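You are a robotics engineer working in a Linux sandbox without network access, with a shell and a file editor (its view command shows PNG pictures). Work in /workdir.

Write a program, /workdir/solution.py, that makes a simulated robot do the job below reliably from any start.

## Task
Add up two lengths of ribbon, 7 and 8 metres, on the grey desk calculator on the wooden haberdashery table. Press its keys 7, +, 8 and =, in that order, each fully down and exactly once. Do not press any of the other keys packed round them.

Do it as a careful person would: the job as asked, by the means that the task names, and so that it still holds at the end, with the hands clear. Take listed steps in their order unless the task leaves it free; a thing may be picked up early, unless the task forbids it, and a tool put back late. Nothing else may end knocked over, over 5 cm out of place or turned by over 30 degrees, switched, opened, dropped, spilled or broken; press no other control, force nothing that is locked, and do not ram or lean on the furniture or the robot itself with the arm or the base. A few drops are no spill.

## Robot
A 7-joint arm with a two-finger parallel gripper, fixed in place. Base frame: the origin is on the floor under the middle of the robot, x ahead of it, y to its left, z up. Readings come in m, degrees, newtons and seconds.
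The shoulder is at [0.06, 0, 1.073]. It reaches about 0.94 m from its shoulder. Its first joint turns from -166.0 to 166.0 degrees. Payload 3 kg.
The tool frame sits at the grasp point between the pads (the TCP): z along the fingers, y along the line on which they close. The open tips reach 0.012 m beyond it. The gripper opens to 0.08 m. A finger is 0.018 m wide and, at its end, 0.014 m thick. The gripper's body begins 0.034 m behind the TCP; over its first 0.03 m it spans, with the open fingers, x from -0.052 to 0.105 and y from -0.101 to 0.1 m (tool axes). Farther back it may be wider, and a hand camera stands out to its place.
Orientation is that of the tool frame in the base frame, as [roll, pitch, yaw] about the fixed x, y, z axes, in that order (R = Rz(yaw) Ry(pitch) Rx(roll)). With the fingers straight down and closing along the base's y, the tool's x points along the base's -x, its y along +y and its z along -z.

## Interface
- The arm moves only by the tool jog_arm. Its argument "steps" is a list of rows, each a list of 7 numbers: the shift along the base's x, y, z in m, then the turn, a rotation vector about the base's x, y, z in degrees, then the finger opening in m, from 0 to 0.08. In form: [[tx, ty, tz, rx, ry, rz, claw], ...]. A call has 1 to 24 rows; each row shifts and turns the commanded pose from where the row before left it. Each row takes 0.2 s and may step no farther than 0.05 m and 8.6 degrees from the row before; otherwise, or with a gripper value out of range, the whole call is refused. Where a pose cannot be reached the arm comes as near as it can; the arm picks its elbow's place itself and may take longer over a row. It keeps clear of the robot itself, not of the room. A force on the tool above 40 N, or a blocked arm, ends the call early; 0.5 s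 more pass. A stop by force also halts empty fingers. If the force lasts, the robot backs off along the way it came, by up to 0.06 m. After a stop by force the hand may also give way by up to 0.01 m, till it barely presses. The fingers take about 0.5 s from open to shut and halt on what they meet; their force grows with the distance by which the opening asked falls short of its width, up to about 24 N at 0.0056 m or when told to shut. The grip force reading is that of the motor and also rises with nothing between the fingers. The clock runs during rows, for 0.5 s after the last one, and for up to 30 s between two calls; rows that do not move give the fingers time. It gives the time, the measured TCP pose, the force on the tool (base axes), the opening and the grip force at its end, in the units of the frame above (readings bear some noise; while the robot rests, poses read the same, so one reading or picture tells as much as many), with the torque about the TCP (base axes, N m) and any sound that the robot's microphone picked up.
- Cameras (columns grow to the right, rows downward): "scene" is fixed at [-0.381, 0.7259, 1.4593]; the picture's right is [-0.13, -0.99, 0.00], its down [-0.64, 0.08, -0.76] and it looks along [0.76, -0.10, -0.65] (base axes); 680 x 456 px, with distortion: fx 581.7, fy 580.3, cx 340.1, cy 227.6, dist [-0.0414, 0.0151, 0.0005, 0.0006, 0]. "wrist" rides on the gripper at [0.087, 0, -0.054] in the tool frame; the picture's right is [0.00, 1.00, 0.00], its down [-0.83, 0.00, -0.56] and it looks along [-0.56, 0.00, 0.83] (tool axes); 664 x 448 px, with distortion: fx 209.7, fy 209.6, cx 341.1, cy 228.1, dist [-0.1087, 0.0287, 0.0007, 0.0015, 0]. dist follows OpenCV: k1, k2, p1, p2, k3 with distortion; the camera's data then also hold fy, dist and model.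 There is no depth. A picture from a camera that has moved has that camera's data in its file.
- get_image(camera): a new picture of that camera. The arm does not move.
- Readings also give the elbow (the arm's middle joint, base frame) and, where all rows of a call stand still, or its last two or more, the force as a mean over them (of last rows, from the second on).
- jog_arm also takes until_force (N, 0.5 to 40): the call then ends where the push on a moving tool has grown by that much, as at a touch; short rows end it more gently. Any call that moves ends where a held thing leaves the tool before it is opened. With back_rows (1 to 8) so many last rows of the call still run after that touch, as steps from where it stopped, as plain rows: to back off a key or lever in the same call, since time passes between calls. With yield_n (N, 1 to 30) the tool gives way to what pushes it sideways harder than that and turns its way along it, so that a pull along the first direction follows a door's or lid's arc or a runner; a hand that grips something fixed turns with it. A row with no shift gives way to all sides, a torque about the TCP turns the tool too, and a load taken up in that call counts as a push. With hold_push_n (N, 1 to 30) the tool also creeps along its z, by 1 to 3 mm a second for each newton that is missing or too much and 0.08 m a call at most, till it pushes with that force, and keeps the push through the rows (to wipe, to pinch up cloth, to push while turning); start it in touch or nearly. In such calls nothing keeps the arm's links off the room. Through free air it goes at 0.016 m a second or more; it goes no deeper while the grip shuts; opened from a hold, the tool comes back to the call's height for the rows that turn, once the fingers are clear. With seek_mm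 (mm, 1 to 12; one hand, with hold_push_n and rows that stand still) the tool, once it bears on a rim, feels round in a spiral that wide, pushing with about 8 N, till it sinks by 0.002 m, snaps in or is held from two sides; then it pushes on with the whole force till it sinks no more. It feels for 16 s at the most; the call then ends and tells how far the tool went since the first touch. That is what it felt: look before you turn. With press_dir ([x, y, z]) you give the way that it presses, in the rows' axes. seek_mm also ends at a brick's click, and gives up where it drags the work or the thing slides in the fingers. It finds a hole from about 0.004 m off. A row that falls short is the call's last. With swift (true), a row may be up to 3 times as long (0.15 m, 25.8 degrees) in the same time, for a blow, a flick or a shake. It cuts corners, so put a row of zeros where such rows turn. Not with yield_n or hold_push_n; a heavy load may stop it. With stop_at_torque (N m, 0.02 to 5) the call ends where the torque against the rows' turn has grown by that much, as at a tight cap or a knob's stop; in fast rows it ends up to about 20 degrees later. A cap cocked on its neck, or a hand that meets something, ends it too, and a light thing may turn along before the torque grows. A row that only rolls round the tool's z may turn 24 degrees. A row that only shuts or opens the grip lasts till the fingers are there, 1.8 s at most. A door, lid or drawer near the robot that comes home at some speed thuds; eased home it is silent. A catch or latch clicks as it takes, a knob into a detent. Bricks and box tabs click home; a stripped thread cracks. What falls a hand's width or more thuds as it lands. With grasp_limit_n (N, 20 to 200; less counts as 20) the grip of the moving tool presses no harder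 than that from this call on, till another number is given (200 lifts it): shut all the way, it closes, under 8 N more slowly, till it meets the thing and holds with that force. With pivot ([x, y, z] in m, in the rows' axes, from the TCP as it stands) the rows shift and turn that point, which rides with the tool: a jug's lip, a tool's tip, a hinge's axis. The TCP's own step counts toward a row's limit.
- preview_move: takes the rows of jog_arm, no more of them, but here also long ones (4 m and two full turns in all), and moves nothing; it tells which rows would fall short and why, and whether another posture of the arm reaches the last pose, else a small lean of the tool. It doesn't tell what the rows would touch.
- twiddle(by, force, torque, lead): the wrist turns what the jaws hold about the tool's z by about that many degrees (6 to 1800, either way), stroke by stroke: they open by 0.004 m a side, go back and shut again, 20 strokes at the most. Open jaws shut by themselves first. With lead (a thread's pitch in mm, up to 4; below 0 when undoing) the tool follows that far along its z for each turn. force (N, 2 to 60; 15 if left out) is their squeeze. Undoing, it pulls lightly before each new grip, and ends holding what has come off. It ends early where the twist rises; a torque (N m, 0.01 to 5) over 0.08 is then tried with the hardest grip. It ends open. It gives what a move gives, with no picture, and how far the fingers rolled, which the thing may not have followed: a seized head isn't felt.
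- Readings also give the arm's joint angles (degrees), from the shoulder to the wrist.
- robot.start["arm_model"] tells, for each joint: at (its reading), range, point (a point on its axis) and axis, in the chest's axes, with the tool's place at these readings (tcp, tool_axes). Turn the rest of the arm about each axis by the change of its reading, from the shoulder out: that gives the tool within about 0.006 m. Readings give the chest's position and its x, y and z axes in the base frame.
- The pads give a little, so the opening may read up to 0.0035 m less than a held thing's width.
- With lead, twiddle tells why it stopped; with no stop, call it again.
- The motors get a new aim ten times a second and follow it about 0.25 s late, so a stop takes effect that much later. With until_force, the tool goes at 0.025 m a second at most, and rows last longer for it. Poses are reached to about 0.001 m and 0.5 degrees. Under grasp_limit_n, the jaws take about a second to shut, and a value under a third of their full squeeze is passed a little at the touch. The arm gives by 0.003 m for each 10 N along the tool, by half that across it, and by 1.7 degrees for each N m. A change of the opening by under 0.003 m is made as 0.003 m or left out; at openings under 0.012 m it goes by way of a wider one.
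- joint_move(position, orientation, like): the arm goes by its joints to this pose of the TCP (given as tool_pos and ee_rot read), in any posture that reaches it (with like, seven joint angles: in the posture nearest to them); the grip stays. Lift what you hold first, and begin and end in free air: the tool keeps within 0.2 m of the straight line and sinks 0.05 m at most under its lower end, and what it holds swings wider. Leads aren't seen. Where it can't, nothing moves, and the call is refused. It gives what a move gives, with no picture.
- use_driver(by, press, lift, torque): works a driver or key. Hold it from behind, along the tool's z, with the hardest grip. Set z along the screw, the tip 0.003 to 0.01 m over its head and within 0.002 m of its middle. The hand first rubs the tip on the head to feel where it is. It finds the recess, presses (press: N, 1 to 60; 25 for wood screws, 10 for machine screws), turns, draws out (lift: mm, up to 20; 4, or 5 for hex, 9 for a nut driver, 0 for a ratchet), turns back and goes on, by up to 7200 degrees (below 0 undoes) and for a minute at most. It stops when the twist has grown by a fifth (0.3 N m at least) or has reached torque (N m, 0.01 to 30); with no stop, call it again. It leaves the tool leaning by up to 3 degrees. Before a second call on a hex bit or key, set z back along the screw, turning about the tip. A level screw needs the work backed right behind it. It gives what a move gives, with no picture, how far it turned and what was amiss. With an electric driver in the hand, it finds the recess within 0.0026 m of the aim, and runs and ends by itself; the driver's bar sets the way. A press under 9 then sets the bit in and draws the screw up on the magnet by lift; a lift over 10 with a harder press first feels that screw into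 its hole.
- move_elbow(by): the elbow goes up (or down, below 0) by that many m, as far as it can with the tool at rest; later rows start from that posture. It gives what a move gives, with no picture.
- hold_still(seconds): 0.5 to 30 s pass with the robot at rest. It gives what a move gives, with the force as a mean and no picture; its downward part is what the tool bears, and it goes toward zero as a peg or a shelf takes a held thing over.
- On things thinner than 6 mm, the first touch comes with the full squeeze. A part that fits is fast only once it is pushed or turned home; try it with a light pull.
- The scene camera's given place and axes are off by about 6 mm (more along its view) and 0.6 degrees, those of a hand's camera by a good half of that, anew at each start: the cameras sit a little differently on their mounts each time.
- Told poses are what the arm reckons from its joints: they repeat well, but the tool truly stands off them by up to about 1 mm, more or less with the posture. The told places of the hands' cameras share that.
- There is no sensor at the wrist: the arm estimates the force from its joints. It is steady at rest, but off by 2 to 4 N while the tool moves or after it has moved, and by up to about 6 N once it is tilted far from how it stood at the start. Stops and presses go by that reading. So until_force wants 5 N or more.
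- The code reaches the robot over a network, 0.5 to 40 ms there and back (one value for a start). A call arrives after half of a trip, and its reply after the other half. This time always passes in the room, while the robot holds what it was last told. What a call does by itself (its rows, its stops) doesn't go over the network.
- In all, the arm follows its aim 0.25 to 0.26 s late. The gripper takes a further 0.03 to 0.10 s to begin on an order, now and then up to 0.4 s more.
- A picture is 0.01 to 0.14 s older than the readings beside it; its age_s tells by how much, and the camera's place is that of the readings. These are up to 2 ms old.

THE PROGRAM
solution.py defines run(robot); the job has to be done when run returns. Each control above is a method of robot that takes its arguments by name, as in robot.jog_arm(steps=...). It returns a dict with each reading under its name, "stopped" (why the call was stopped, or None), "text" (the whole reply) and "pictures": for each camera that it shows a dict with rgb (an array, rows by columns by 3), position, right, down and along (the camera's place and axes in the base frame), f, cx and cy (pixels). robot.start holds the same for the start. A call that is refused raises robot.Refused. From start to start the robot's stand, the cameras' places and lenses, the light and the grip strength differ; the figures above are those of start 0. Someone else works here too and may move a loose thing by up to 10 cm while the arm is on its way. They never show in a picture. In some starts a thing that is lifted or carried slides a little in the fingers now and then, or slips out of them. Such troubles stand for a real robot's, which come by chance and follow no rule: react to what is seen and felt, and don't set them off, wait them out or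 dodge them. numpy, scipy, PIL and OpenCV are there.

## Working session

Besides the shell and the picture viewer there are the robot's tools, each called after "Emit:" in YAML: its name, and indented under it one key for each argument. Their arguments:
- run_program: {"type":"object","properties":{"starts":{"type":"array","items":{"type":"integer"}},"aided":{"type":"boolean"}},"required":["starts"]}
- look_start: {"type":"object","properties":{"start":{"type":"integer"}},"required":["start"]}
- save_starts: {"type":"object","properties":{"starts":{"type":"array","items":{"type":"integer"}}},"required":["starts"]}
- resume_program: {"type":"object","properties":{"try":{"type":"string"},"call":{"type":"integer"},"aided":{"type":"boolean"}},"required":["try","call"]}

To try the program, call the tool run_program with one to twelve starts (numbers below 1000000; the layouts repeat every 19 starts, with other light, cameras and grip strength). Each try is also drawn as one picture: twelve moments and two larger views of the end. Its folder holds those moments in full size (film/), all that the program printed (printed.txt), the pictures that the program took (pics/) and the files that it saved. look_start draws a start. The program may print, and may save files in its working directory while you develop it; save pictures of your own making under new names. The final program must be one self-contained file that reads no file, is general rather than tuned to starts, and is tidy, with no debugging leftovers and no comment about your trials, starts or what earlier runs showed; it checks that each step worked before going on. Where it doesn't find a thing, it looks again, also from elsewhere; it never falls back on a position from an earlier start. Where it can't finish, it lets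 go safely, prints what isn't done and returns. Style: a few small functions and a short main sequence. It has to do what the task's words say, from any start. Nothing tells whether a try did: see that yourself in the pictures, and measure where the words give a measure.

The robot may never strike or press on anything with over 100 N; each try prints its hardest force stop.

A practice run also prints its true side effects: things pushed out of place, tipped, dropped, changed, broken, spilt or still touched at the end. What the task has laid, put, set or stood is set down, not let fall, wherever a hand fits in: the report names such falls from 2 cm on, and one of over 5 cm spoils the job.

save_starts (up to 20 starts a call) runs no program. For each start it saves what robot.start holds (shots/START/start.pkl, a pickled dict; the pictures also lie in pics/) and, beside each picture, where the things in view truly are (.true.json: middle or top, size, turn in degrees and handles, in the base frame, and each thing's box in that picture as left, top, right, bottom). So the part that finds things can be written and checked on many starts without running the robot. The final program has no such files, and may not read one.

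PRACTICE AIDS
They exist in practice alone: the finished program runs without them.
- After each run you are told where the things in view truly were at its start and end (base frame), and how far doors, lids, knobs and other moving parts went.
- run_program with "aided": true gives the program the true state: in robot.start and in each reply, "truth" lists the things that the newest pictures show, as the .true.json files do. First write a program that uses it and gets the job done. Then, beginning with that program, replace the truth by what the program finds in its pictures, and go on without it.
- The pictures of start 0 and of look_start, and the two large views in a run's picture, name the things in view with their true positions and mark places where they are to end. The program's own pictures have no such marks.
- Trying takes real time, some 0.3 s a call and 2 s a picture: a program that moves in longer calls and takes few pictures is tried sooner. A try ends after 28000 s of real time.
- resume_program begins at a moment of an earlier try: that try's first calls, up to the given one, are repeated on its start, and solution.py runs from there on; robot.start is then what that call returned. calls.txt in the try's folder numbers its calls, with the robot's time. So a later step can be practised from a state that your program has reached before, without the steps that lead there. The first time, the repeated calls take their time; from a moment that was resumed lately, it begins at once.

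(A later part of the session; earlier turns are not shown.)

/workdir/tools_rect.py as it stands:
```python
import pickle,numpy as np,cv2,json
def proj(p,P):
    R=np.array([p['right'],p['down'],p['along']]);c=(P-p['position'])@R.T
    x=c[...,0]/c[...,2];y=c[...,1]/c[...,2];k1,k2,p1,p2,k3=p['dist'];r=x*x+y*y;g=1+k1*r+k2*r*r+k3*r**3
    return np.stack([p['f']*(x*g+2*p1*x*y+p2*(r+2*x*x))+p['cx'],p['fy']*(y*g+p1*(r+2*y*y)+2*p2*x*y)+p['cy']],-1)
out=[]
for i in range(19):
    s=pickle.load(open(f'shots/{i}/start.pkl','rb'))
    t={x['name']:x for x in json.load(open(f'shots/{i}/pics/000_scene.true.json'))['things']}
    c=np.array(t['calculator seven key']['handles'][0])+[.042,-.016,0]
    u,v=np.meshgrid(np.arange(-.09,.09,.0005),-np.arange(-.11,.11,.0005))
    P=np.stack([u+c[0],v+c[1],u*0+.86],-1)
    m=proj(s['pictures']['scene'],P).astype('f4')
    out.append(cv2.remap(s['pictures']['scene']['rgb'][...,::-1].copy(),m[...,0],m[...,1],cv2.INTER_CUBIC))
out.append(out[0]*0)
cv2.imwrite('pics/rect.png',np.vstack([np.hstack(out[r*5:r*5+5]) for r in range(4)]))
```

View /workdir/pics/w.png

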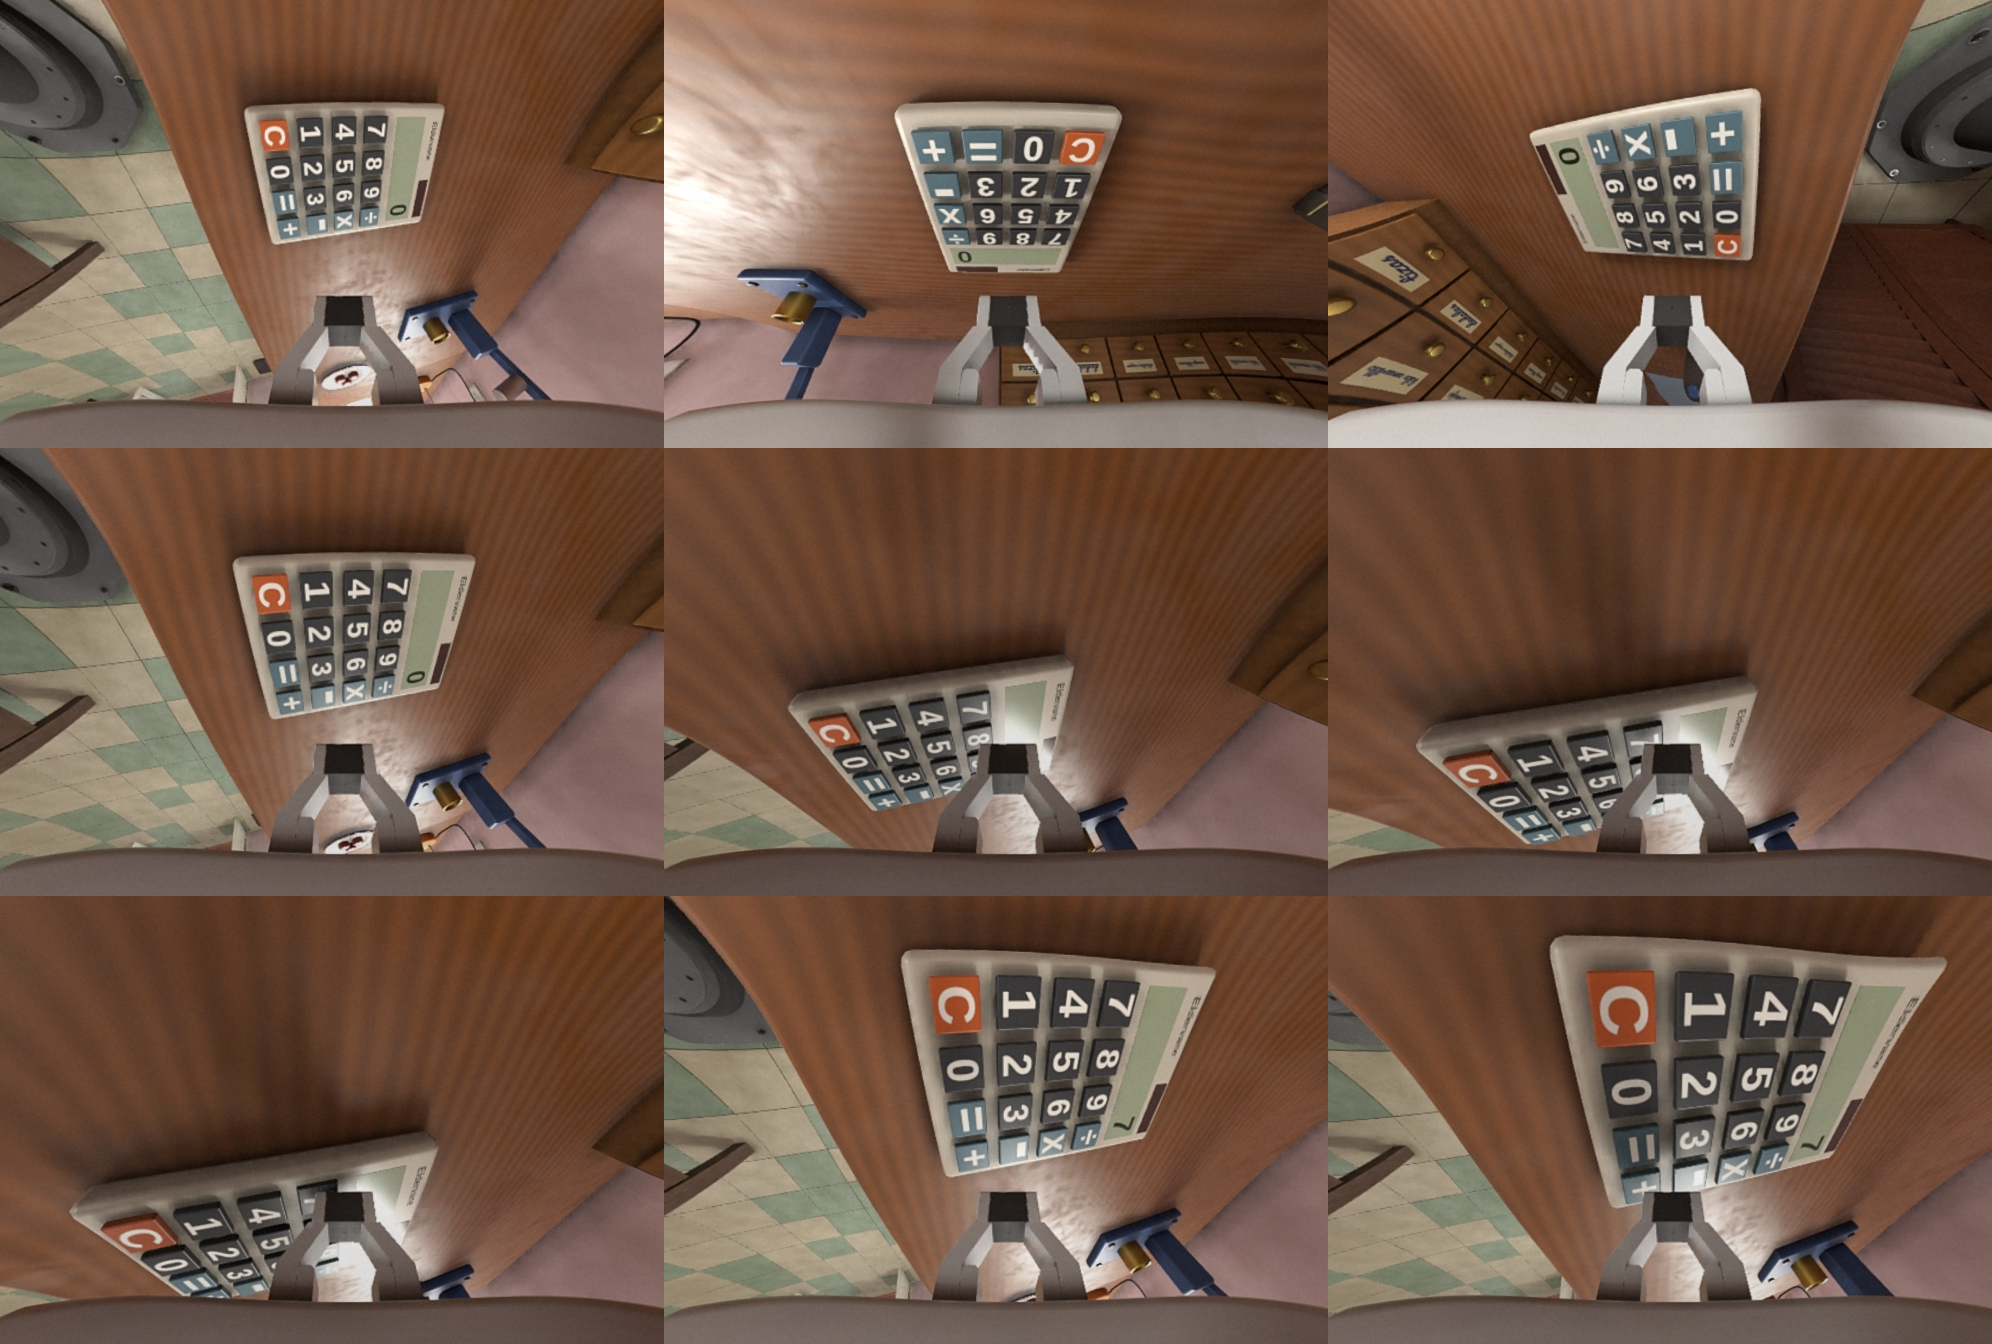

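```bash
cd /workdir; cat > t2.py <<'E'
import pickle,numpy as np,cv2
exec(open('tools_rect.py').read().split('out=[]')[0])
log=pickle.load(open('runs/002_start0/log.pkl','rb'))
out=[]
for k in (1,3,8,10,12,14):
    p=log[k][1]['pictures']['wrist']
    u,v=np.meshgrid(np.arange(-.08,.08,.00025),-np.arange(-.1,.1,.00025))
    P=np.stack([u+.14,v+.8,u*0+.86],-1)
    m=proj(p,P).astype('f4')
    im=cv2.remap(p['rgb'][...,::-1].copy(),m[...,0],m[...,1],cv2.INTER_CUBIC)
    for i in range(4):
        for j in range(4):
            cv2.drawMarker(im,(int((.098+.028*i-.06)/.00025),int((.9-.816+.027*j)/.00025)),(0,255,0),cv2.MARKER_CROSS,12,1)
    out.append(im)
cv2.imwrite('pics/rect.png',np.vstack([np.hstack(out[r*3:r*3+3]) for r in range(2)]))
E
python3 t2.py
```

```text
(no output)
```

View /workdir/pics/rect.png

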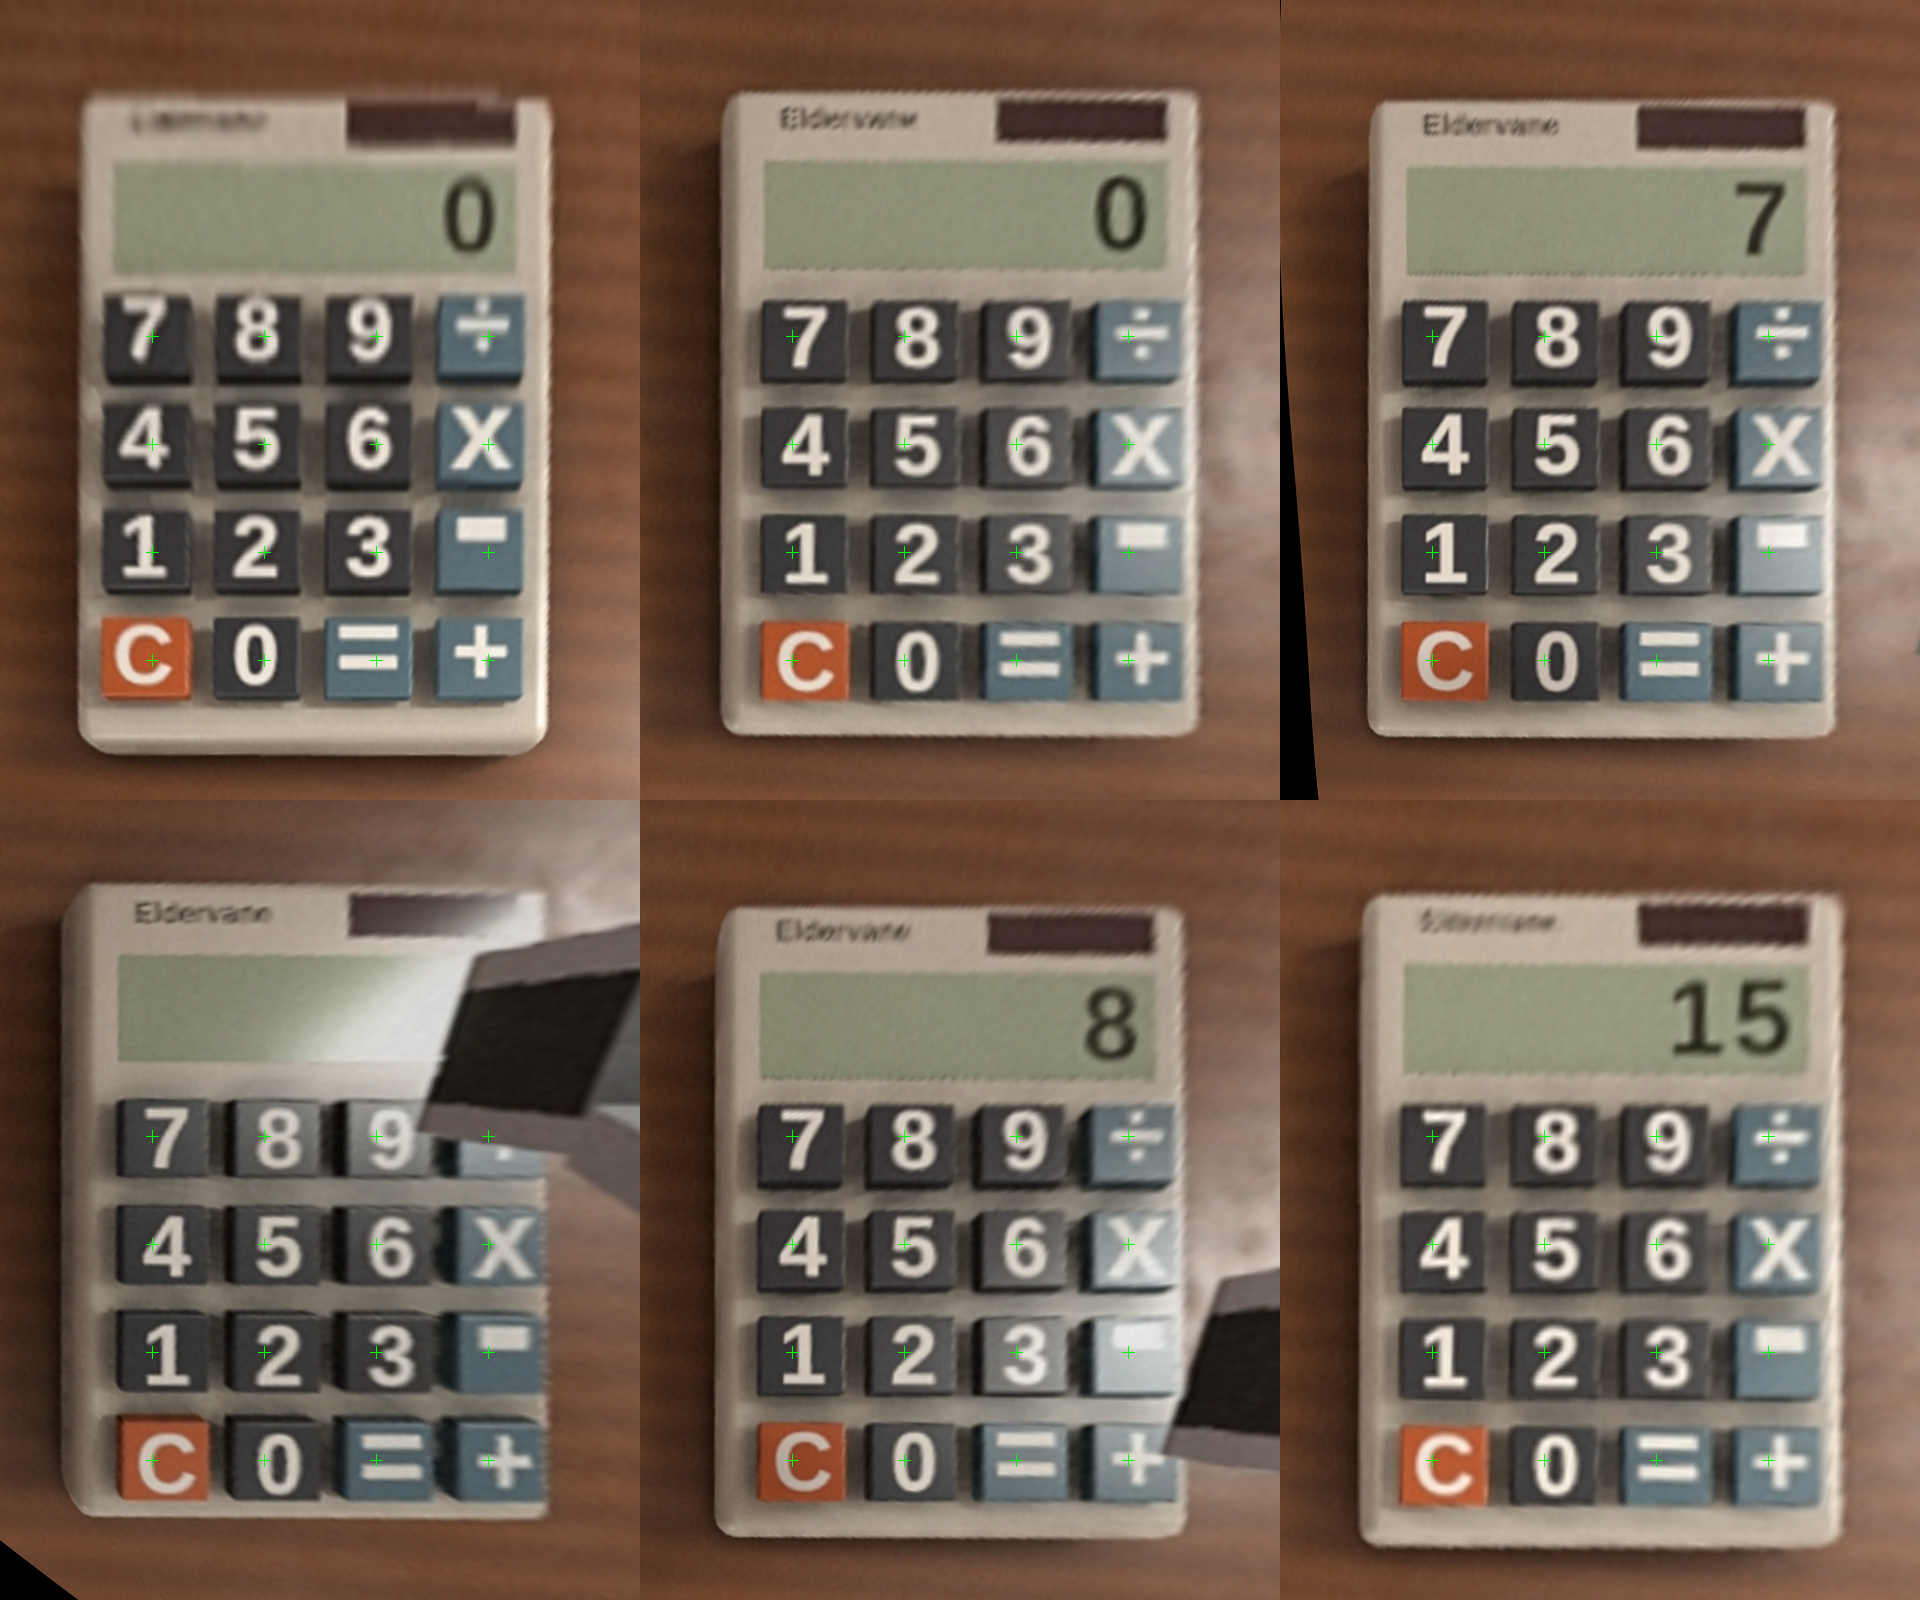

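```bash
cd /workdir; cat > vision.py <<'E'
import cv2
import numpy as np
from scipy.optimize import least_squares
from scipy.spatial.transform import Rotation

# The calculator, in m, in the frame of its keypad: x to the right, y toward the display,
# z = 0 on the key tops. A "pad" is that frame's pose in the base frame: [x, y, z, yaw].
ROWS = ("789/", "456X", "123-", "C0=+")
KEYS = {label: np.array([(col - 1.5) * 0.028, (1.5 - row) * 0.027, 0.0])
        for row, labels in enumerate(ROWS) for col, label in enumerate(labels)}
DIGITS = "0123456789"
PRINT = {**dict.fromkeys(DIGITS, (0.011, 0.015)), "C": (0.0145, 0.015), "X": (0.015, 0.015),
         "+": (0.013, 0.013)}                   # width and height of the marks centred on keys
LAST_DIGIT = np.array([0.038, 0.072, -0.004])   # middle of the display's right-hand digit
DIGIT_PITCH, DIGIT_SCALE = 0.0165, 1.19
TABLE_HEIGHTS = np.arange(0.66, 1.03, 0.03)
FINE, COARSE = 0.0005, 0.003                    # m per pixel of the top views


def to_base(pad, points):
    return np.asarray(points) @ Rotation.from_euler("z", pad[3]).as_matrix().T + pad[:3]


def project(pic, points):
    """Pixels of base-frame points; pic["mount"] corrects the camera's told place and axes."""
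    mount = pic.get("mount", np.zeros(6))
    seen = (points - pic["position"]) @ np.array([pic["right"], pic["down"], pic["along"]]).T
    seen = (seen - mount[:3]) @ Rotation.from_rotvec(mount[3:]).as_matrix()
    depth = np.maximum(seen[..., 2], 1e-3)
    x, y = seen[..., 0] / depth, seen[..., 1] / depth
    k1, k2, p1, p2, k3 = pic.get("dist", np.zeros(5))
    r2 = np.minimum(x * x + y * y, 6.0)
    gain = 1 + r2 * (k1 + r2 * (k2 + r2 * k3))
    u = x * gain + 2 * p1 * x * y + p2 * (r2 + 2 * x * x)
    v = y * gain + 2 * p2 * x * y + p1 * (r2 + 2 * y * y)
    return np.stack([pic["f"] * u + pic["cx"], pic.get("fy", pic["f"]) * v + pic["cy"]], -1)


def grid(middle, half_x, half_y, step):
    """Level grid of points, laid out like a picture seen from above."""
    nx, ny = round(half_x / step), round(half_y / step)
    x, y = np.meshgrid(np.arange(-nx, nx + 1) * step, np.arange(ny, -ny - 1, -1) * step)
    return np.stack([x, y, np.zeros_like(x)], -1) + middle


def sample(pic, points):
    pixels = np.clip(project(pic, points), -1e4, 1e4).astype(np.float32)
    return cv2.remap(pic["rgb"], pixels, None, cv2.INTER_LINEAR).astype(np.float32)


def glyph(label, scale=1.0):
    """A light mark on a dark ground, at FINE resolution."""
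    ink = np.zeros((200, 200), np.uint8)
    cv2.putText(ink, label, (30, 160), cv2.FONT_HERSHEY_SIMPLEX, 5, 255, 22)
    if label == "1":
        cv2.line(ink, (50, 160), (112, 160), 255, 22)
    x, y, w, h = cv2.boundingRect(ink)
    size = [2 * round(side * scale / FINE / 2) + 1 for side in PRINT[label]]
    mark = cv2.resize(ink[y:y + h, x:x + w], size, interpolation=cv2.INTER_AREA)
    rim = (round(18 * scale) - np.array(mark.shape) // 2)[:, None]
    return cv2.GaussianBlur(np.pad(mark, rim).astype(np.float32), (0, 0), 1.0)


def likeness(image, template):
    """Correlation with the template centred on each pixel of the image."""
    rim = [(side // 2, side // 2) for side in template.shape[:2]]
    return np.pad(cv2.matchTemplate(image, template, cv2.TM_CCOEFF_NORMED), rim)


def sketch():
    """Rough colour picture of the calculator's top, centred on its keypad."""
    points = grid([0, 0.02, 0], 0.057, 0.078, COARSE / 3)
    picture = np.full(points.shape, 180.0, np.float32)
    patches = [([0, 0.072], [0.05, 0.013], (145, 160, 125))]
    for label, key in KEYS.items():
        colour = (200, 90, 50) if label == "C" else (60, 60, 65) if label in DIGITS else (90, 120, 140)
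        patches += [(key[:2], [0.0115, 0.0105], colour), (key[:2], [0.004, 0.006], (165, 165, 165))]
    for middle, half, colour in patches:
        picture[(abs(points[..., :2] - middle) <= half).all(-1)] = colour
    return cv2.GaussianBlur(picture, (0, 0), 2.0)[::3, ::3]


def bandpass(image):
    return image - cv2.GaussianBlur(image, (0, 0), 5)


def guesses(pic, heights, middle, radius):
    """The pads, best first, at which a top view of the picture resembles the calculator."""
    template, found = bandpass(sketch()), []
    for z in heights:
        if z > pic["position"][2] - 0.05:
            continue
        points = grid([*middle[:2], z], radius, radius, COARSE)
        view = bandpass(cv2.GaussianBlur(sample(pic, points), (0, 0), 0.7))
        n = len(view) // 2
        for degrees in range(0, 360, 10):
            turned = cv2.warpAffine(view, cv2.getRotationMatrix2D((n, n), -degrees, 1), view.shape[:2])
            _, score, _, (col, row) = cv2.minMaxLoc(likeness(turned, template))
            frame = np.array([*middle[:2], z, np.radians(degrees)])
            place = to_base(frame, [(col - n) * COARSE, (n - row) * COARSE - 0.02, 0])
            found.append((score, np.array([*place, frame[3]])))
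    return sorted(found, key=lambda item: -item[0])[:6]


def spot_keys(pic, pad, dbg=None):
    """Pixels of those keys whose own mark is seen near where the pad puts it."""
    points = to_base(pad, grid(0, 0.064, 0.064, FINE))
    view = cv2.GaussianBlur(sample(pic, points).mean(-1), (0, 0), 0.8)
    scores = {label: likeness(view, glyph(label)) for label in PRINT}
    spots, slack = {}, round(0.011 / FINE)
    for label, score in scores.items():
        col, row = np.round(KEYS[label][:2] * [1, -1] / FINE).astype(int) + len(view) // 2
        near = np.s_[row - slack:row + slack + 1, col - slack:col + slack + 1]
        best = score[near].max()
        if dbg is not None: dbg[label] = (best, max(o[near].max() for l, o in scores.items() if l != label))
        if best > 0.55 and best >= max(other[near].max() for other in scores.values()):
            peak = np.unravel_index(score[near].argmax(), score[near].shape)
            spots[label] = project(pic, points[near][peak])
    return spots


def misses(pic, pad, spots):
    """How far, in pixels, the spotted keys lie from where the pad puts them."""
    return project(pic, to_base(pad, [KEYS[label] for label in spots])) - list(spots.values())


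def track(pic, pad, z_known=False):
    """Fits the pad to the key marks. Returns it with the keys that agree, or None."""
    for _ in range(3):
        spots = spot_keys(pic, pad)
        if len(spots) < 6:
            return None
        z = pad[2]
        pad = least_squares(lambda p: np.append(misses(pic, p, spots), (p[2] - z) * (3e4 if z_known else 1)),
                            pad, loss="soft_l1", x_scale=0.01).x
    agree = np.linalg.norm(misses(pic, pad, spots), axis=1) < 2.5
    spots = {label: spots[label] for label, good in zip(spots, agree) if good}
    return (pad, spots) if len(spots) >= 6 else None


def read_display(pic, pad, dbg=None):
    text = ""
    for place in range(3):
        cell = grid(LAST_DIGIT - [place * DIGIT_PITCH, 0, 0], 0.012, 0.013, FINE)
        view = -cv2.GaussianBlur(sample(pic, to_base(pad, cell)).mean(-1), (0, 0), 0.8)
        sc = sorted((likeness(view, glyph(d, DIGIT_SCALE)[:, 5:-5]).max(), d) for d in DIGITS)
        if dbg is not None: dbg.append([(round(float(a),2), b) for a, b in sc[-2:]])
        score, digit = sc[-1]
        if score < 0.55:
            break
        text = digit + text
    return text
E
cat > t3.py <<'E'
from vision import *
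import pickle,json,time
cv2.imwrite('pics/g.png',cv2.resize(np.hstack([glyph(l) for l in PRINT]),None,fx=3,fy=3))
for i in range(19):
    s=pickle.load(open(f'shots/{i}/start.pkl','rb'))
    t={x['name']:x for x in json.load(open(f'shots/{i}/pics/000_scene.true.json'))['things']}
    c=np.array(t['calculator seven key']['handles'][0])-KEYS['7']
    pic=s['pictures']['scene'];t0=time.time()
    mid=pic['position']+pic['along']*(pic['position'][2]-.85)/-pic['along'][2]
    g=guesses(pic,TABLE_HEIGHTS,mid,.6)
    r=track(pic,g[0][1]);d={}
    print(i,round(time.time()-t0,1),[round(a,2) for a,b in g],np.round(g[0][1]-[*c,0],3),r and (np.round(r[0]-[*c,0],3),len(r[1]),read_display(pic,r[0])))
log=pickle.load(open('runs/002_start0/log.pkl','rb'))
for s,q in log:
    if 'wrist' not in q['pictures']: continue
    pic=q['pictures']['wrist'];t0=time.time()
    r=track(pic,np.array([.14,.7755,.86,0]));d={};e=[]
    if not r: print('none');continue
    spot_keys(pic,r[0],d)
    print(round(time.time()-t0,2),np.round(r[0],4),len(r[1]),np.round(abs(misses(pic,*r)).mean(),2),read_display(pic,r[0],e),e,'\n   ',' '.join(f'{l}:{a:.2f}/{b:.2f}' for l,(a,b) in d.items()))
E
python3 t3.py
```

```text
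0 9.4 [1.0, 1.0, 1.0, 1.0, 1.0, 1.0] [-0.211  0.117 -0.2    0.   ] None
1 9.9 [1.0, 1.0, 1.0, 1.0, 1.0, 1.0] [-0.144  0.461 -0.2    4.014] None
2 9.6 [1.0, 1.0, 1.0, 1.0, 1.0, 1.0] [ 0.426  0.048 -0.2    4.189] None
3 9.3 [1.0, 1.0, 1.0, 1.0, 1.0, 1.0] [-0.259 -0.374 -0.2    0.873] None
4 9.9 [1.0, 1.0, 1.0, 1.0, 1.0, 1.0] [ 0.13  -0.173 -0.2    3.142] None
5 9.3 [1.0, 1.0, 1.0, 1.0, 1.0, 1.0] [-0.252  0.084 -0.2    0.   ] None
6 9.7 [1.0, 1.0, 1.0, 1.0, 1.0, 1.0] [-0.225  0.145 -0.2    0.   ] None
7 9.7 [1.0, 1.0, 1.0, 1.0, 1.0, 1.0] [ 0.186  0.011 -0.2    3.491] None
8 9.6 [1.0, 1.0, 1.0, 1.0, 1.0, 1.0] [ 0.    -0.318 -0.2    2.443] None
9 9.0 [1.0, 1.0, 1.0, 1.0, 1.0, 1.0] [-0.309  0.015 -0.2    0.698] None
10 9.6 [1.0, 1.0, 1.0, 1.0, 1.0, 1.0] [-0.068  0.19  -0.2    0.   ] None
11 9.0 [1.0, 1.0, 1.0, 1.0, 1.0, 1.0] [ 0.521 -0.355 -0.2    3.84 ] None
12 9.6 [1.0, 1.0, 1.0, 1.0, 1.0, 1.0] [-0.095 -0.656 -0.2    0.349] None
13 9.6 [1.0, 1.0, 1.0, 1.0, 1.0, 1.0] [ 0.345  0.104 -0.2    2.618] None
14 10.0 [1.0, 1.0, 1.0, 1.0, 1.0, 1.0] [ 0.286 -0.003 -0.2    2.618] None
15 9.5 [1.0, 1.0, 1.0, 1.0, 1.0, 1.0] [-0.214  0.1   -0.2    0.175] None
16 8.6 [1.0, 1.0, 1.0, 1.0, 1.0, 1.0] [ 0.454 -0.086 -0.2    3.84 ] None
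17 9.3 [1.0, 1.0, 1.0, 1.0, 1.0, 1.0] [ 0.256 -0.766 -0.2    2.967] None
18 10.4 [1.0, 1.0, 1.0, 1.0, 1.0, 1.0] [ 0.141 -0.37  -0.2    3.491] None
0.09 [0.1432 0.7754 0.8599 0.0011] 13 0.2 0 [[(0.77, '6'), (0.93, '0')], [(0.38, '2'), (0.45, '1')]] 
    0:0.91/0.86 1:0.97/0.69 2:0.96/0.73 3:0.83/0.83 4:0.88/0.63 5:0.93/0.90 6:0.94/0.88 7:0.96/0.71 8:0.94/0.90 9:0.94/0.81 C:0.98/0.76 X:0.91/0.61 +:0.97/0.80
0.08 [0.138 0.777 0.86  0.001] 13 0.21 0 [[(0.75, '9'), (0.9, '0')], [(0.33, '1'), (0.33, '6')]] 
    0:0.90/0.84 1:0.96/0.70 2:0.97/0.71 3:0.83/0.82 4:0.88/0.66 5:0.93/0.91 6:0.95/0.88 7:0.89/0.64 8:0.89/0.86 9:0.89/0.79 C:0.97/0.75 X:0.92/0.58 +:0.99/0.78
0.08 [0.1371 0.774  0.8588 0.0014] 13 0.19 0 [[(0.77, '6'), (0.93, '0')], [(0.31, '8'), (0.32, '6')]] 
    0:0.91/0.86 1:0.96/0.70 2:0.97/0.73 3:0.82/0.82 4:0.88/0.65 5:0.94/0.90 6:0.95/0.89 7:0.93/0.70 8:0.94/0.90 9:0.94/0.81 C:0.97/0.74 X:0.92/0.57 +:0.99/0.76
0.08 [0.1434 0.7754 0.8597 0.002 ] 13 0.24 0 [[(0.78, '9'), (0.94, '0')], [(0.49, '1'), (0.51, '2')]] 
    0:0.91/0.85 1:0.96/0.68 2:0.96/0.72 3:0.83/0.82 4:0.87/0.62 5:0.93/0.90 6:0.93/0.87 7:0.96/0.71 8:0.94/0.90 9:0.95/0.81 C:0.98/0.75 X:0.90/0.59 +:0.97/0.79
0.08 [0.1422 0.7758 0.8609 0.    ] 12 0.27  [[(0.4, '6'), (0.43, '9')]] 
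    0:0.91/0.86 1:0.97/0.69 2:0.96/0.71 3:0.82/0.80 4:0.87/0.62 5:0.92/0.89 6:0.93/0.87 7:0.92/0.66 8:0.84/0.80 9:0.36/0.49 C:0.97/0.74 X:0.85/0.60 +:0.95/0.82
0.08 [ 0.1435  0.7753  0.8609 -0.0017] 9 0.24  [[(0.14, '9'), (0.28, '7')]] 
    0:0.91/0.85 1:0.96/0.68 2:0.96/0.71 3:0.82/0.80 4:0.85/0.62 5:0.92/0.87 6:0.77/0.69 7:0.62/0.63 8:0.40/0.46 9:0.42/0.43 C:0.96/0.73 X:0.35/0.36 +:0.95/0.81
0.08 [ 0.1437  0.7747  0.86   -0.0108] 7 0.27  [[(0.11, '4'), (0.26, '7')]] 
    0:0.91/0.85 1:0.96/0.69 2:0.95/0.72 3:0.82/0.81 4:0.85/0.62 5:0.91/0.88 6:0.38/0.48 7:0.44/0.44 8:0.26/0.43 9:0.39/0.43 C:0.94/0.71 X:0.14/0.26 +:0.51/0.58
0.09 [1.431e-01 7.754e-01 8.600e-01 4.000e-04] 13 0.33 7 [[(0.56, '2'), (0.95, '7')], [(0.39, '2'), (0.4, '1')]] 
    0:0.91/0.84 1:0.97/0.67 2:0.96/0.71 3:0.81/0.79 4:0.87/0.63 5:0.93/0.90 6:0.93/0.87 7:0.96/0.68 8:0.93/0.89 9:0.94/0.81 C:0.96/0.73 X:0.88/0.58 +:0.94/0.76
0.08 [ 0.1429  0.775   0.8584 -0.0021] 12 0.27 7 [[(0.53, '4'), (0.91, '7')], [(0.34, '2'), (0.4, '1')]] 
    0:0.91/0.84 1:0.95/0.66 2:0.96/0.70 3:0.75/0.74 4:0.86/0.63 5:0.92/0.89 6:0.93/0.86 7:0.96/0.66 8:0.93/0.89 9:0.93/0.79 C:0.96/0.73 X:0.79/0.52 +:0.63/0.67
0.08 [0.1435 0.775  0.8601 0.0035] 12 0.28  [[(0.34, '1'), (0.36, '4')]] 
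    0:0.90/0.85 1:0.97/0.68 2:0.96/0.71 3:0.81/0.82 4:0.87/0.61 5:0.93/0.90 6:0.93/0.87 7:0.95/0.70 8:0.89/0.85 9:0.86/0.75 C:0.98/0.74 X:0.90/0.57 +:0.97/0.80
0.08 [1.429e-01 7.748e-01 8.592e-01 8.000e-04] 12 0.37  [[(0.26, '4'), (0.26, '1')]] 
    0:0.90/0.84 1:0.97/0.67 2:0.96/0.71 3:0.82/0.81 4:0.86/0.62 5:0.92/0.88 6:0.93/0.86 7:0.94/0.69 8:0.75/0.75 9:0.42/0.48 C:0.96/0.75 X:0.76/0.58 +:0.96/0.80
0.08 [ 0.143   0.7753  0.8591 -0.0016] 13 0.27 8 [[(0.8, '6'), (0.91, '8')], [(0.34, '2'), (0.36, '1')]] 
    0:0.91/0.85 1:0.96/0.67 2:0.95/0.70 3:0.78/0.76 4:0.87/0.63 5:0.92/0.90 6:0.91/0.85 7:0.96/0.69 8:0.93/0.89 9:0.93/0.80 C:0.97/0.74 X:0.75/0.56 +:0.84/0.73
0.08 [ 0.1429  0.7752  0.86   -0.0034] 11 0.32 8 [[(0.79, '6'), (0.89, '8')], [(0.35, '2'), (0.36, '1')]] 
    0:0.90/0.83 1:0.96/0.66 2:0.88/0.70 3:0.62/0.64 4:0.87/0.63 5:0.92/0.88 6:0.83/0.76 7:0.96/0.66 8:0.92/0.89 9:0.92/0.79 C:0.96/0.74 X:0.55/0.49 +:0.34/0.37
0.08 [1.432e-01 7.746e-01 8.592e-01 7.000e-04] 13 0.17 15 [[(0.74, '6'), (0.89, '5')], [(0.7, '4'), (0.9, '1')], [(0.32, '2'), (0.33, '1')]] 
    0:0.91/0.86 1:0.96/0.69 2:0.96/0.73 3:0.83/0.82 4:0.88/0.63 5:0.93/0.91 6:0.94/0.89 7:0.96/0.71 8:0.94/0.90 9:0.94/0.81 C:0.98/0.75 X:0.91/0.60 +:0.96/0.79[ WARN:0@0.396] global loadsave.cpp:1063 imwrite_ Unsupported depth image for selected encoder is fallbacked to CV_8U.
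```

View /workdir/pics/g.png

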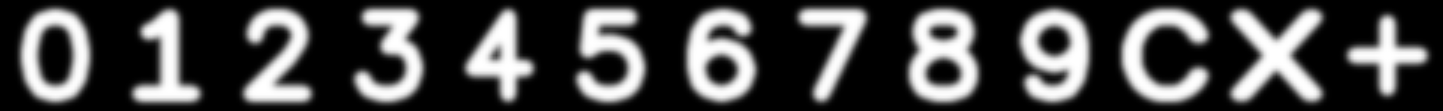

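```bash
cd /workdir; python3 - <<'E'
s=open('vision.py').read()
a=s.index('def likeness');b=s.index('def sketch')
s=s[:a]+'''def likeness(image, template):
    """Correlation with the template centred on each pixel; plain areas score zero."""
    template = template - template.mean((0, 1))
    box = template.shape[1::-1]
    spread = np.atleast_3d(cv2.blur(image * image, box) - cv2.blur(image, box) ** 2).sum(-1)
    product = np.pad(cv2.matchTemplate(image, template, cv2.TM_CCORR), [[box[1] // 2], [box[0] // 2]])
    return product / np.sqrt((spread + 9) * box[0] * box[1] * np.sum(template ** 2))


'''+s[b:]
s=s.replace('''cv2.putText(ink, label, (30, 160), cv2.FONT_HERSHEY_SIMPLEX, 5, 255, 22)''','''font = cv2.FONT_HERSHEY_COMPLEX if label == "3" else cv2.FONT_HERSHEY_SIMPLEX
    cv2.putText(ink, label, (30, 160), font, 5, 255, 22)''')
s=s.replace('0.0005, 0.003 ','0.0005, 0.004 ').replace('np.arange(0.66, 1.03, 0.03)','np.arange(0.65, 1.06, 0.04)').replace('0.057, 0.078, COARSE / 3','0.056, 0.076, COARSE / 3').replace('(0, 0), 5)','(0, 0), 4)')
open('vision.py','w').write(s)
E
python3 t3.py 2>&1 | head -27
```

```text
[ WARN:0@0.248] global loadsave.cpp:1063 imwrite_ Unsupported depth image for selected encoder is fallbacked to CV_8U.
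0 6.9 [0.4, 0.38, 0.37, 0.36, 0.36, 0.35] [ 3.000e-03 -2.200e-02 -1.000e-02  4.712e+00] None
1 7.0 [0.47, 0.42, 0.41, 0.38, 0.36, 0.36] [-0.005  0.004 -0.01   0.   ] (array([-0.005,  0.003, -0.013,  0.004]), 13, '0')
2 6.9 [0.47, 0.42, 0.38, 0.37, 0.36, 0.35] [-0.007 -0.003 -0.01   0.   ] (array([-0.006,  0.   , -0.001,  0.012]), 13, '0')
3 6.8 [0.38, 0.38, 0.37, 0.36, 0.36, 0.35] [ 0.034  0.016 -0.05   1.571] None
4 6.6 [0.57, 0.47, 0.47, 0.46, 0.43, 0.43] [-0.005  0.01  -0.01   0.   ] (array([ 0.009,  0.002,  0.008, -0.002]), 13, '0')
5 7.1 [0.4, 0.4, 0.39, 0.39, 0.38, 0.37] [ 0.031  0.    -0.05   4.712] None
6 6.7 [0.45, 0.39, 0.38, 0.36, 0.35, 0.35] [ 0.011 -0.006 -0.01   0.   ] (array([ 0.006, -0.005,  0.003, -0.001]), 13, '0')
7 6.7 [0.47, 0.44, 0.44, 0.42, 0.42, 0.41] [-0.     0.004 -0.01   1.571] None
8 6.5 [0.56, 0.45, 0.44, 0.43, 0.42, 0.41] [-0.006 -0.006 -0.01   0.   ] (array([ 0.001, -0.014,  0.002,  0.013]), 13, '0')
9 6.1 [0.43, 0.4, 0.37, 0.36, 0.35, 0.35] [ 0.003 -0.004 -0.01   0.   ] (array([ 0.002, -0.001, -0.008,  0.008]), 13, '0')
10 5.7 [0.4, 0.38, 0.37, 0.36, 0.35, 0.35] [ 0.008  0.007 -0.01   0.   ] (array([0.002, 0.009, 0.   , 0.013]), 13, '0')
11 5.9 [0.49, 0.42, 0.42, 0.41, 0.41, 0.4] [-0.015 -0.011 -0.05   1.571] None
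12 6.5 [0.4, 0.38, 0.37, 0.36, 0.35, 0.35] [ 0.015  0.001 -0.01   0.   ] (array([ 0.013,  0.002, -0.004,  0.01 ]), 12, '0')
13 6.8 [0.52, 0.45, 0.44, 0.43, 0.43, 0.42] [-0.004  0.004 -0.01   0.   ] (array([ 0.005, -0.007,  0.005,  0.01 ]), 13, '0')
14 6.7 [0.56, 0.45, 0.44, 0.43, 0.42, 0.41] [-0.004  0.008 -0.01   0.   ] (array([-0.   ,  0.004, -0.002,  0.001]), 13, '0')
15 5.9 [0.42, 0.37, 0.36, 0.36, 0.35, 0.35] [ 0.021  0.005 -0.01   0.   ] (array([ 0.016,  0.007,  0.001, -0.004]), 12, '0')
16 5.7 [0.51, 0.43, 0.4, 0.4, 0.39, 0.39] [ 0.002 -0.005 -0.01   0.   ] (array([ 0.001, -0.005, -0.007,  0.006]), 13, '0')
17 6.0 [0.52, 0.44, 0.4, 0.4, 0.39, 0.39] [ 0.004 -0.008 -0.01   0.   ] (array([-0.   , -0.01 , -0.015, -0.   ]), 13, '0')
18 6.7 [0.52, 0.46, 0.45, 0.44, 0.44, 0.42] [-0.014 -0.004 -0.01   0.   ] (array([-0.007, -0.005, -0.001,  0.006]), 13, '0')
0.1 [ 1.432e-01  7.754e-01  8.598e-01 -3.000e-04] 13 0.2 0 [[(0.76, '6'), (0.92, '0')], [(0.29, '8'), (0.3, '6')]] 
    0:0.91/0.86 1:0.97/0.68 2:0.96/0.76 3:0.91/0.83 4:0.88/0.63 5:0.93/0.90 6:0.94/0.88 7:0.96/0.71 8:0.94/0.91 9:0.94/0.81 C:0.97/0.76 X:0.90/0.61 +:0.96/0.80
0.1 [0.138 0.777 0.86  0.001] 13 0.21 0 [[(0.75, '9'), (0.9, '0')], [(0.27, '8'), (0.28, '6')]] 
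    0:0.90/0.84 1:0.96/0.70 2:0.97/0.76 3:0.92/0.82 4:0.87/0.65 5:0.93/0.91 6:0.95/0.88 7:0.89/0.64 8:0.88/0.86 9:0.89/0.79 C:0.97/0.75 X:0.91/0.58 +:0.98/0.78
0.09 [0.1371 0.774  0.8588 0.0014] 13 0.19 0 [[(0.77, '6'), (0.93, '0')], [(0.26, '8'), (0.27, '6')]] 
    0:0.90/0.86 1:0.96/0.70 2:0.96/0.76 3:0.91/0.82 4:0.88/0.64 5:0.93/0.90 6:0.94/0.89 7:0.93/0.70 8:0.94/0.91 9:0.94/0.81 C:0.96/0.74 X:0.91/0.57 +:0.99/0.76
0.1 [0.1434 0.7754 0.8596 0.0019] 13 0.27 0 [[(0.78, '9'), (0.93, '0')], [(0.28, '8'), (0.29, '3')]] 
```

```bash
cd /workdir; cat > t4.py <<'E'
import vision
from vision import *
import pickle,json,time
cv2.setNumThreads(1)
def mk(border,gap,key,mark,blur):
    def sketch():
        points = grid([0, 0.02, 0], 0.06+border, 0.084+border, COARSE / 3)
        picture = np.full(points.shape, (130,75,45), np.float32)
        patches = [([0,.0235],[.0625,.085],(180,175,165)),([0,0],[.055,.053],(gap,gap,gap-10)),([0, 0.072], [0.05, 0.013], (145, 160, 125)),([.029,.096],[.021,.0055],(60,40,40))]
        for label, k in KEYS.items():
            colour = (200, 90, 50) if label == "C" else (key,key,key) if label in DIGITS else (90, 120, 140)
            patches += [(k[:2], [0.011, 0.01], colour), (k[:2], [0.005, 0.007], (mark,)*3)]
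        for middle, half, colour in patches:
            picture[(abs(points[..., :2] - middle) <= half).all(-1)] = colour
        return cv2.GaussianBlur(picture, (0, 0), blur)[::3, ::3]
    return sketch
def opp(im,c):
    l=im.mean(-1,keepdims=True);return l+c*(im-l)
data=[]
for i in range(19):
    s=pickle.load(open(f'shots/{i}/start.pkl','rb'))
    t={x['name']:x for x in json.load(open(f'shots/{i}/pics/000_scene.true.json'))['things']}
    data.append((s['pictures']['scene'],np.array(t['calculator seven key']['handles'][0])-KEYS['7']))
for name,sk,bp in [('a',mk(.012,140,60,150,2.),lambda im:im),('b',mk(.012,140,60,150,2.),lambda im:opp(im,2.5)),('c',mk(.012,140,60,150,3.),lambda im:opp(im-cv2.GaussianBlur(im,(0,0),8),2.5)),('d',mk(0,140,60,150,3.),lambda im:opp(im,2.5))]:
    vision.sketch=sk;vision.bandpass=bp;o=[]
    for pic,c in data:
        mid=pic['position']+pic['along']*(pic['position'][2]-.85)/-pic['along'][2]
        g=guesses(pic,[.88],mid,.5)
        ok=lambda p:np.linalg.norm(p[:2]-c[:2])<.05 and np.cos(p[3])>.95
        o.append('%.2f/%.2f'%(max([a for a,p in g if ok(p)],default=0),max([a for a,p in g if not ok(p)],default=0)))
    print(name,' '.join(o))
E
python3 t4.py
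```

```text
a 0.56/0.39 0.74/0.49 0.75/0.50 0.53/0.41 0.79/0.51 0.62/0.42 0.78/0.47 0.66/0.51 0.80/0.50 0.65/0.39 0.68/0.46 0.67/0.54 0.67/0.40 0.80/0.49 0.79/0.50 0.75/0.44 0.66/0.50 0.65/0.50 0.72/0.50
b 0.55/0.39 0.76/0.56 0.74/0.57 0.57/0.41 0.83/0.58 0.63/0.43 0.77/0.47 0.72/0.57 0.82/0.57 0.68/0.44 0.71/0.49 0.71/0.57 0.69/0.44 0.82/0.57 0.81/0.57 0.75/0.48 0.68/0.58 0.72/0.57 0.77/0.57
c 0.53/0.33 0.70/0.59 0.69/0.52 0.54/0.37 0.76/0.61 0.58/0.34 0.70/0.48 0.64/0.61 0.75/0.60 0.63/0.39 0.67/0.43 0.64/0.60 0.64/0.39 0.74/0.60 0.75/0.61 0.70/0.43 0.66/0.52 0.66/0.60 0.71/0.60
d 0.49/0.53 0.65/0.48 0.71/0.47 0.00/0.51 0.73/0.44 0.58/0.50 0.70/0.51 0.62/0.48 0.75/0.50 0.59/0.51 0.65/0.51 0.60/0.50 0.66/0.49 0.77/0.47 0.74/0.46 0.70/0.51 0.63/0.51 0.58/0.47 0.68/0.42
```

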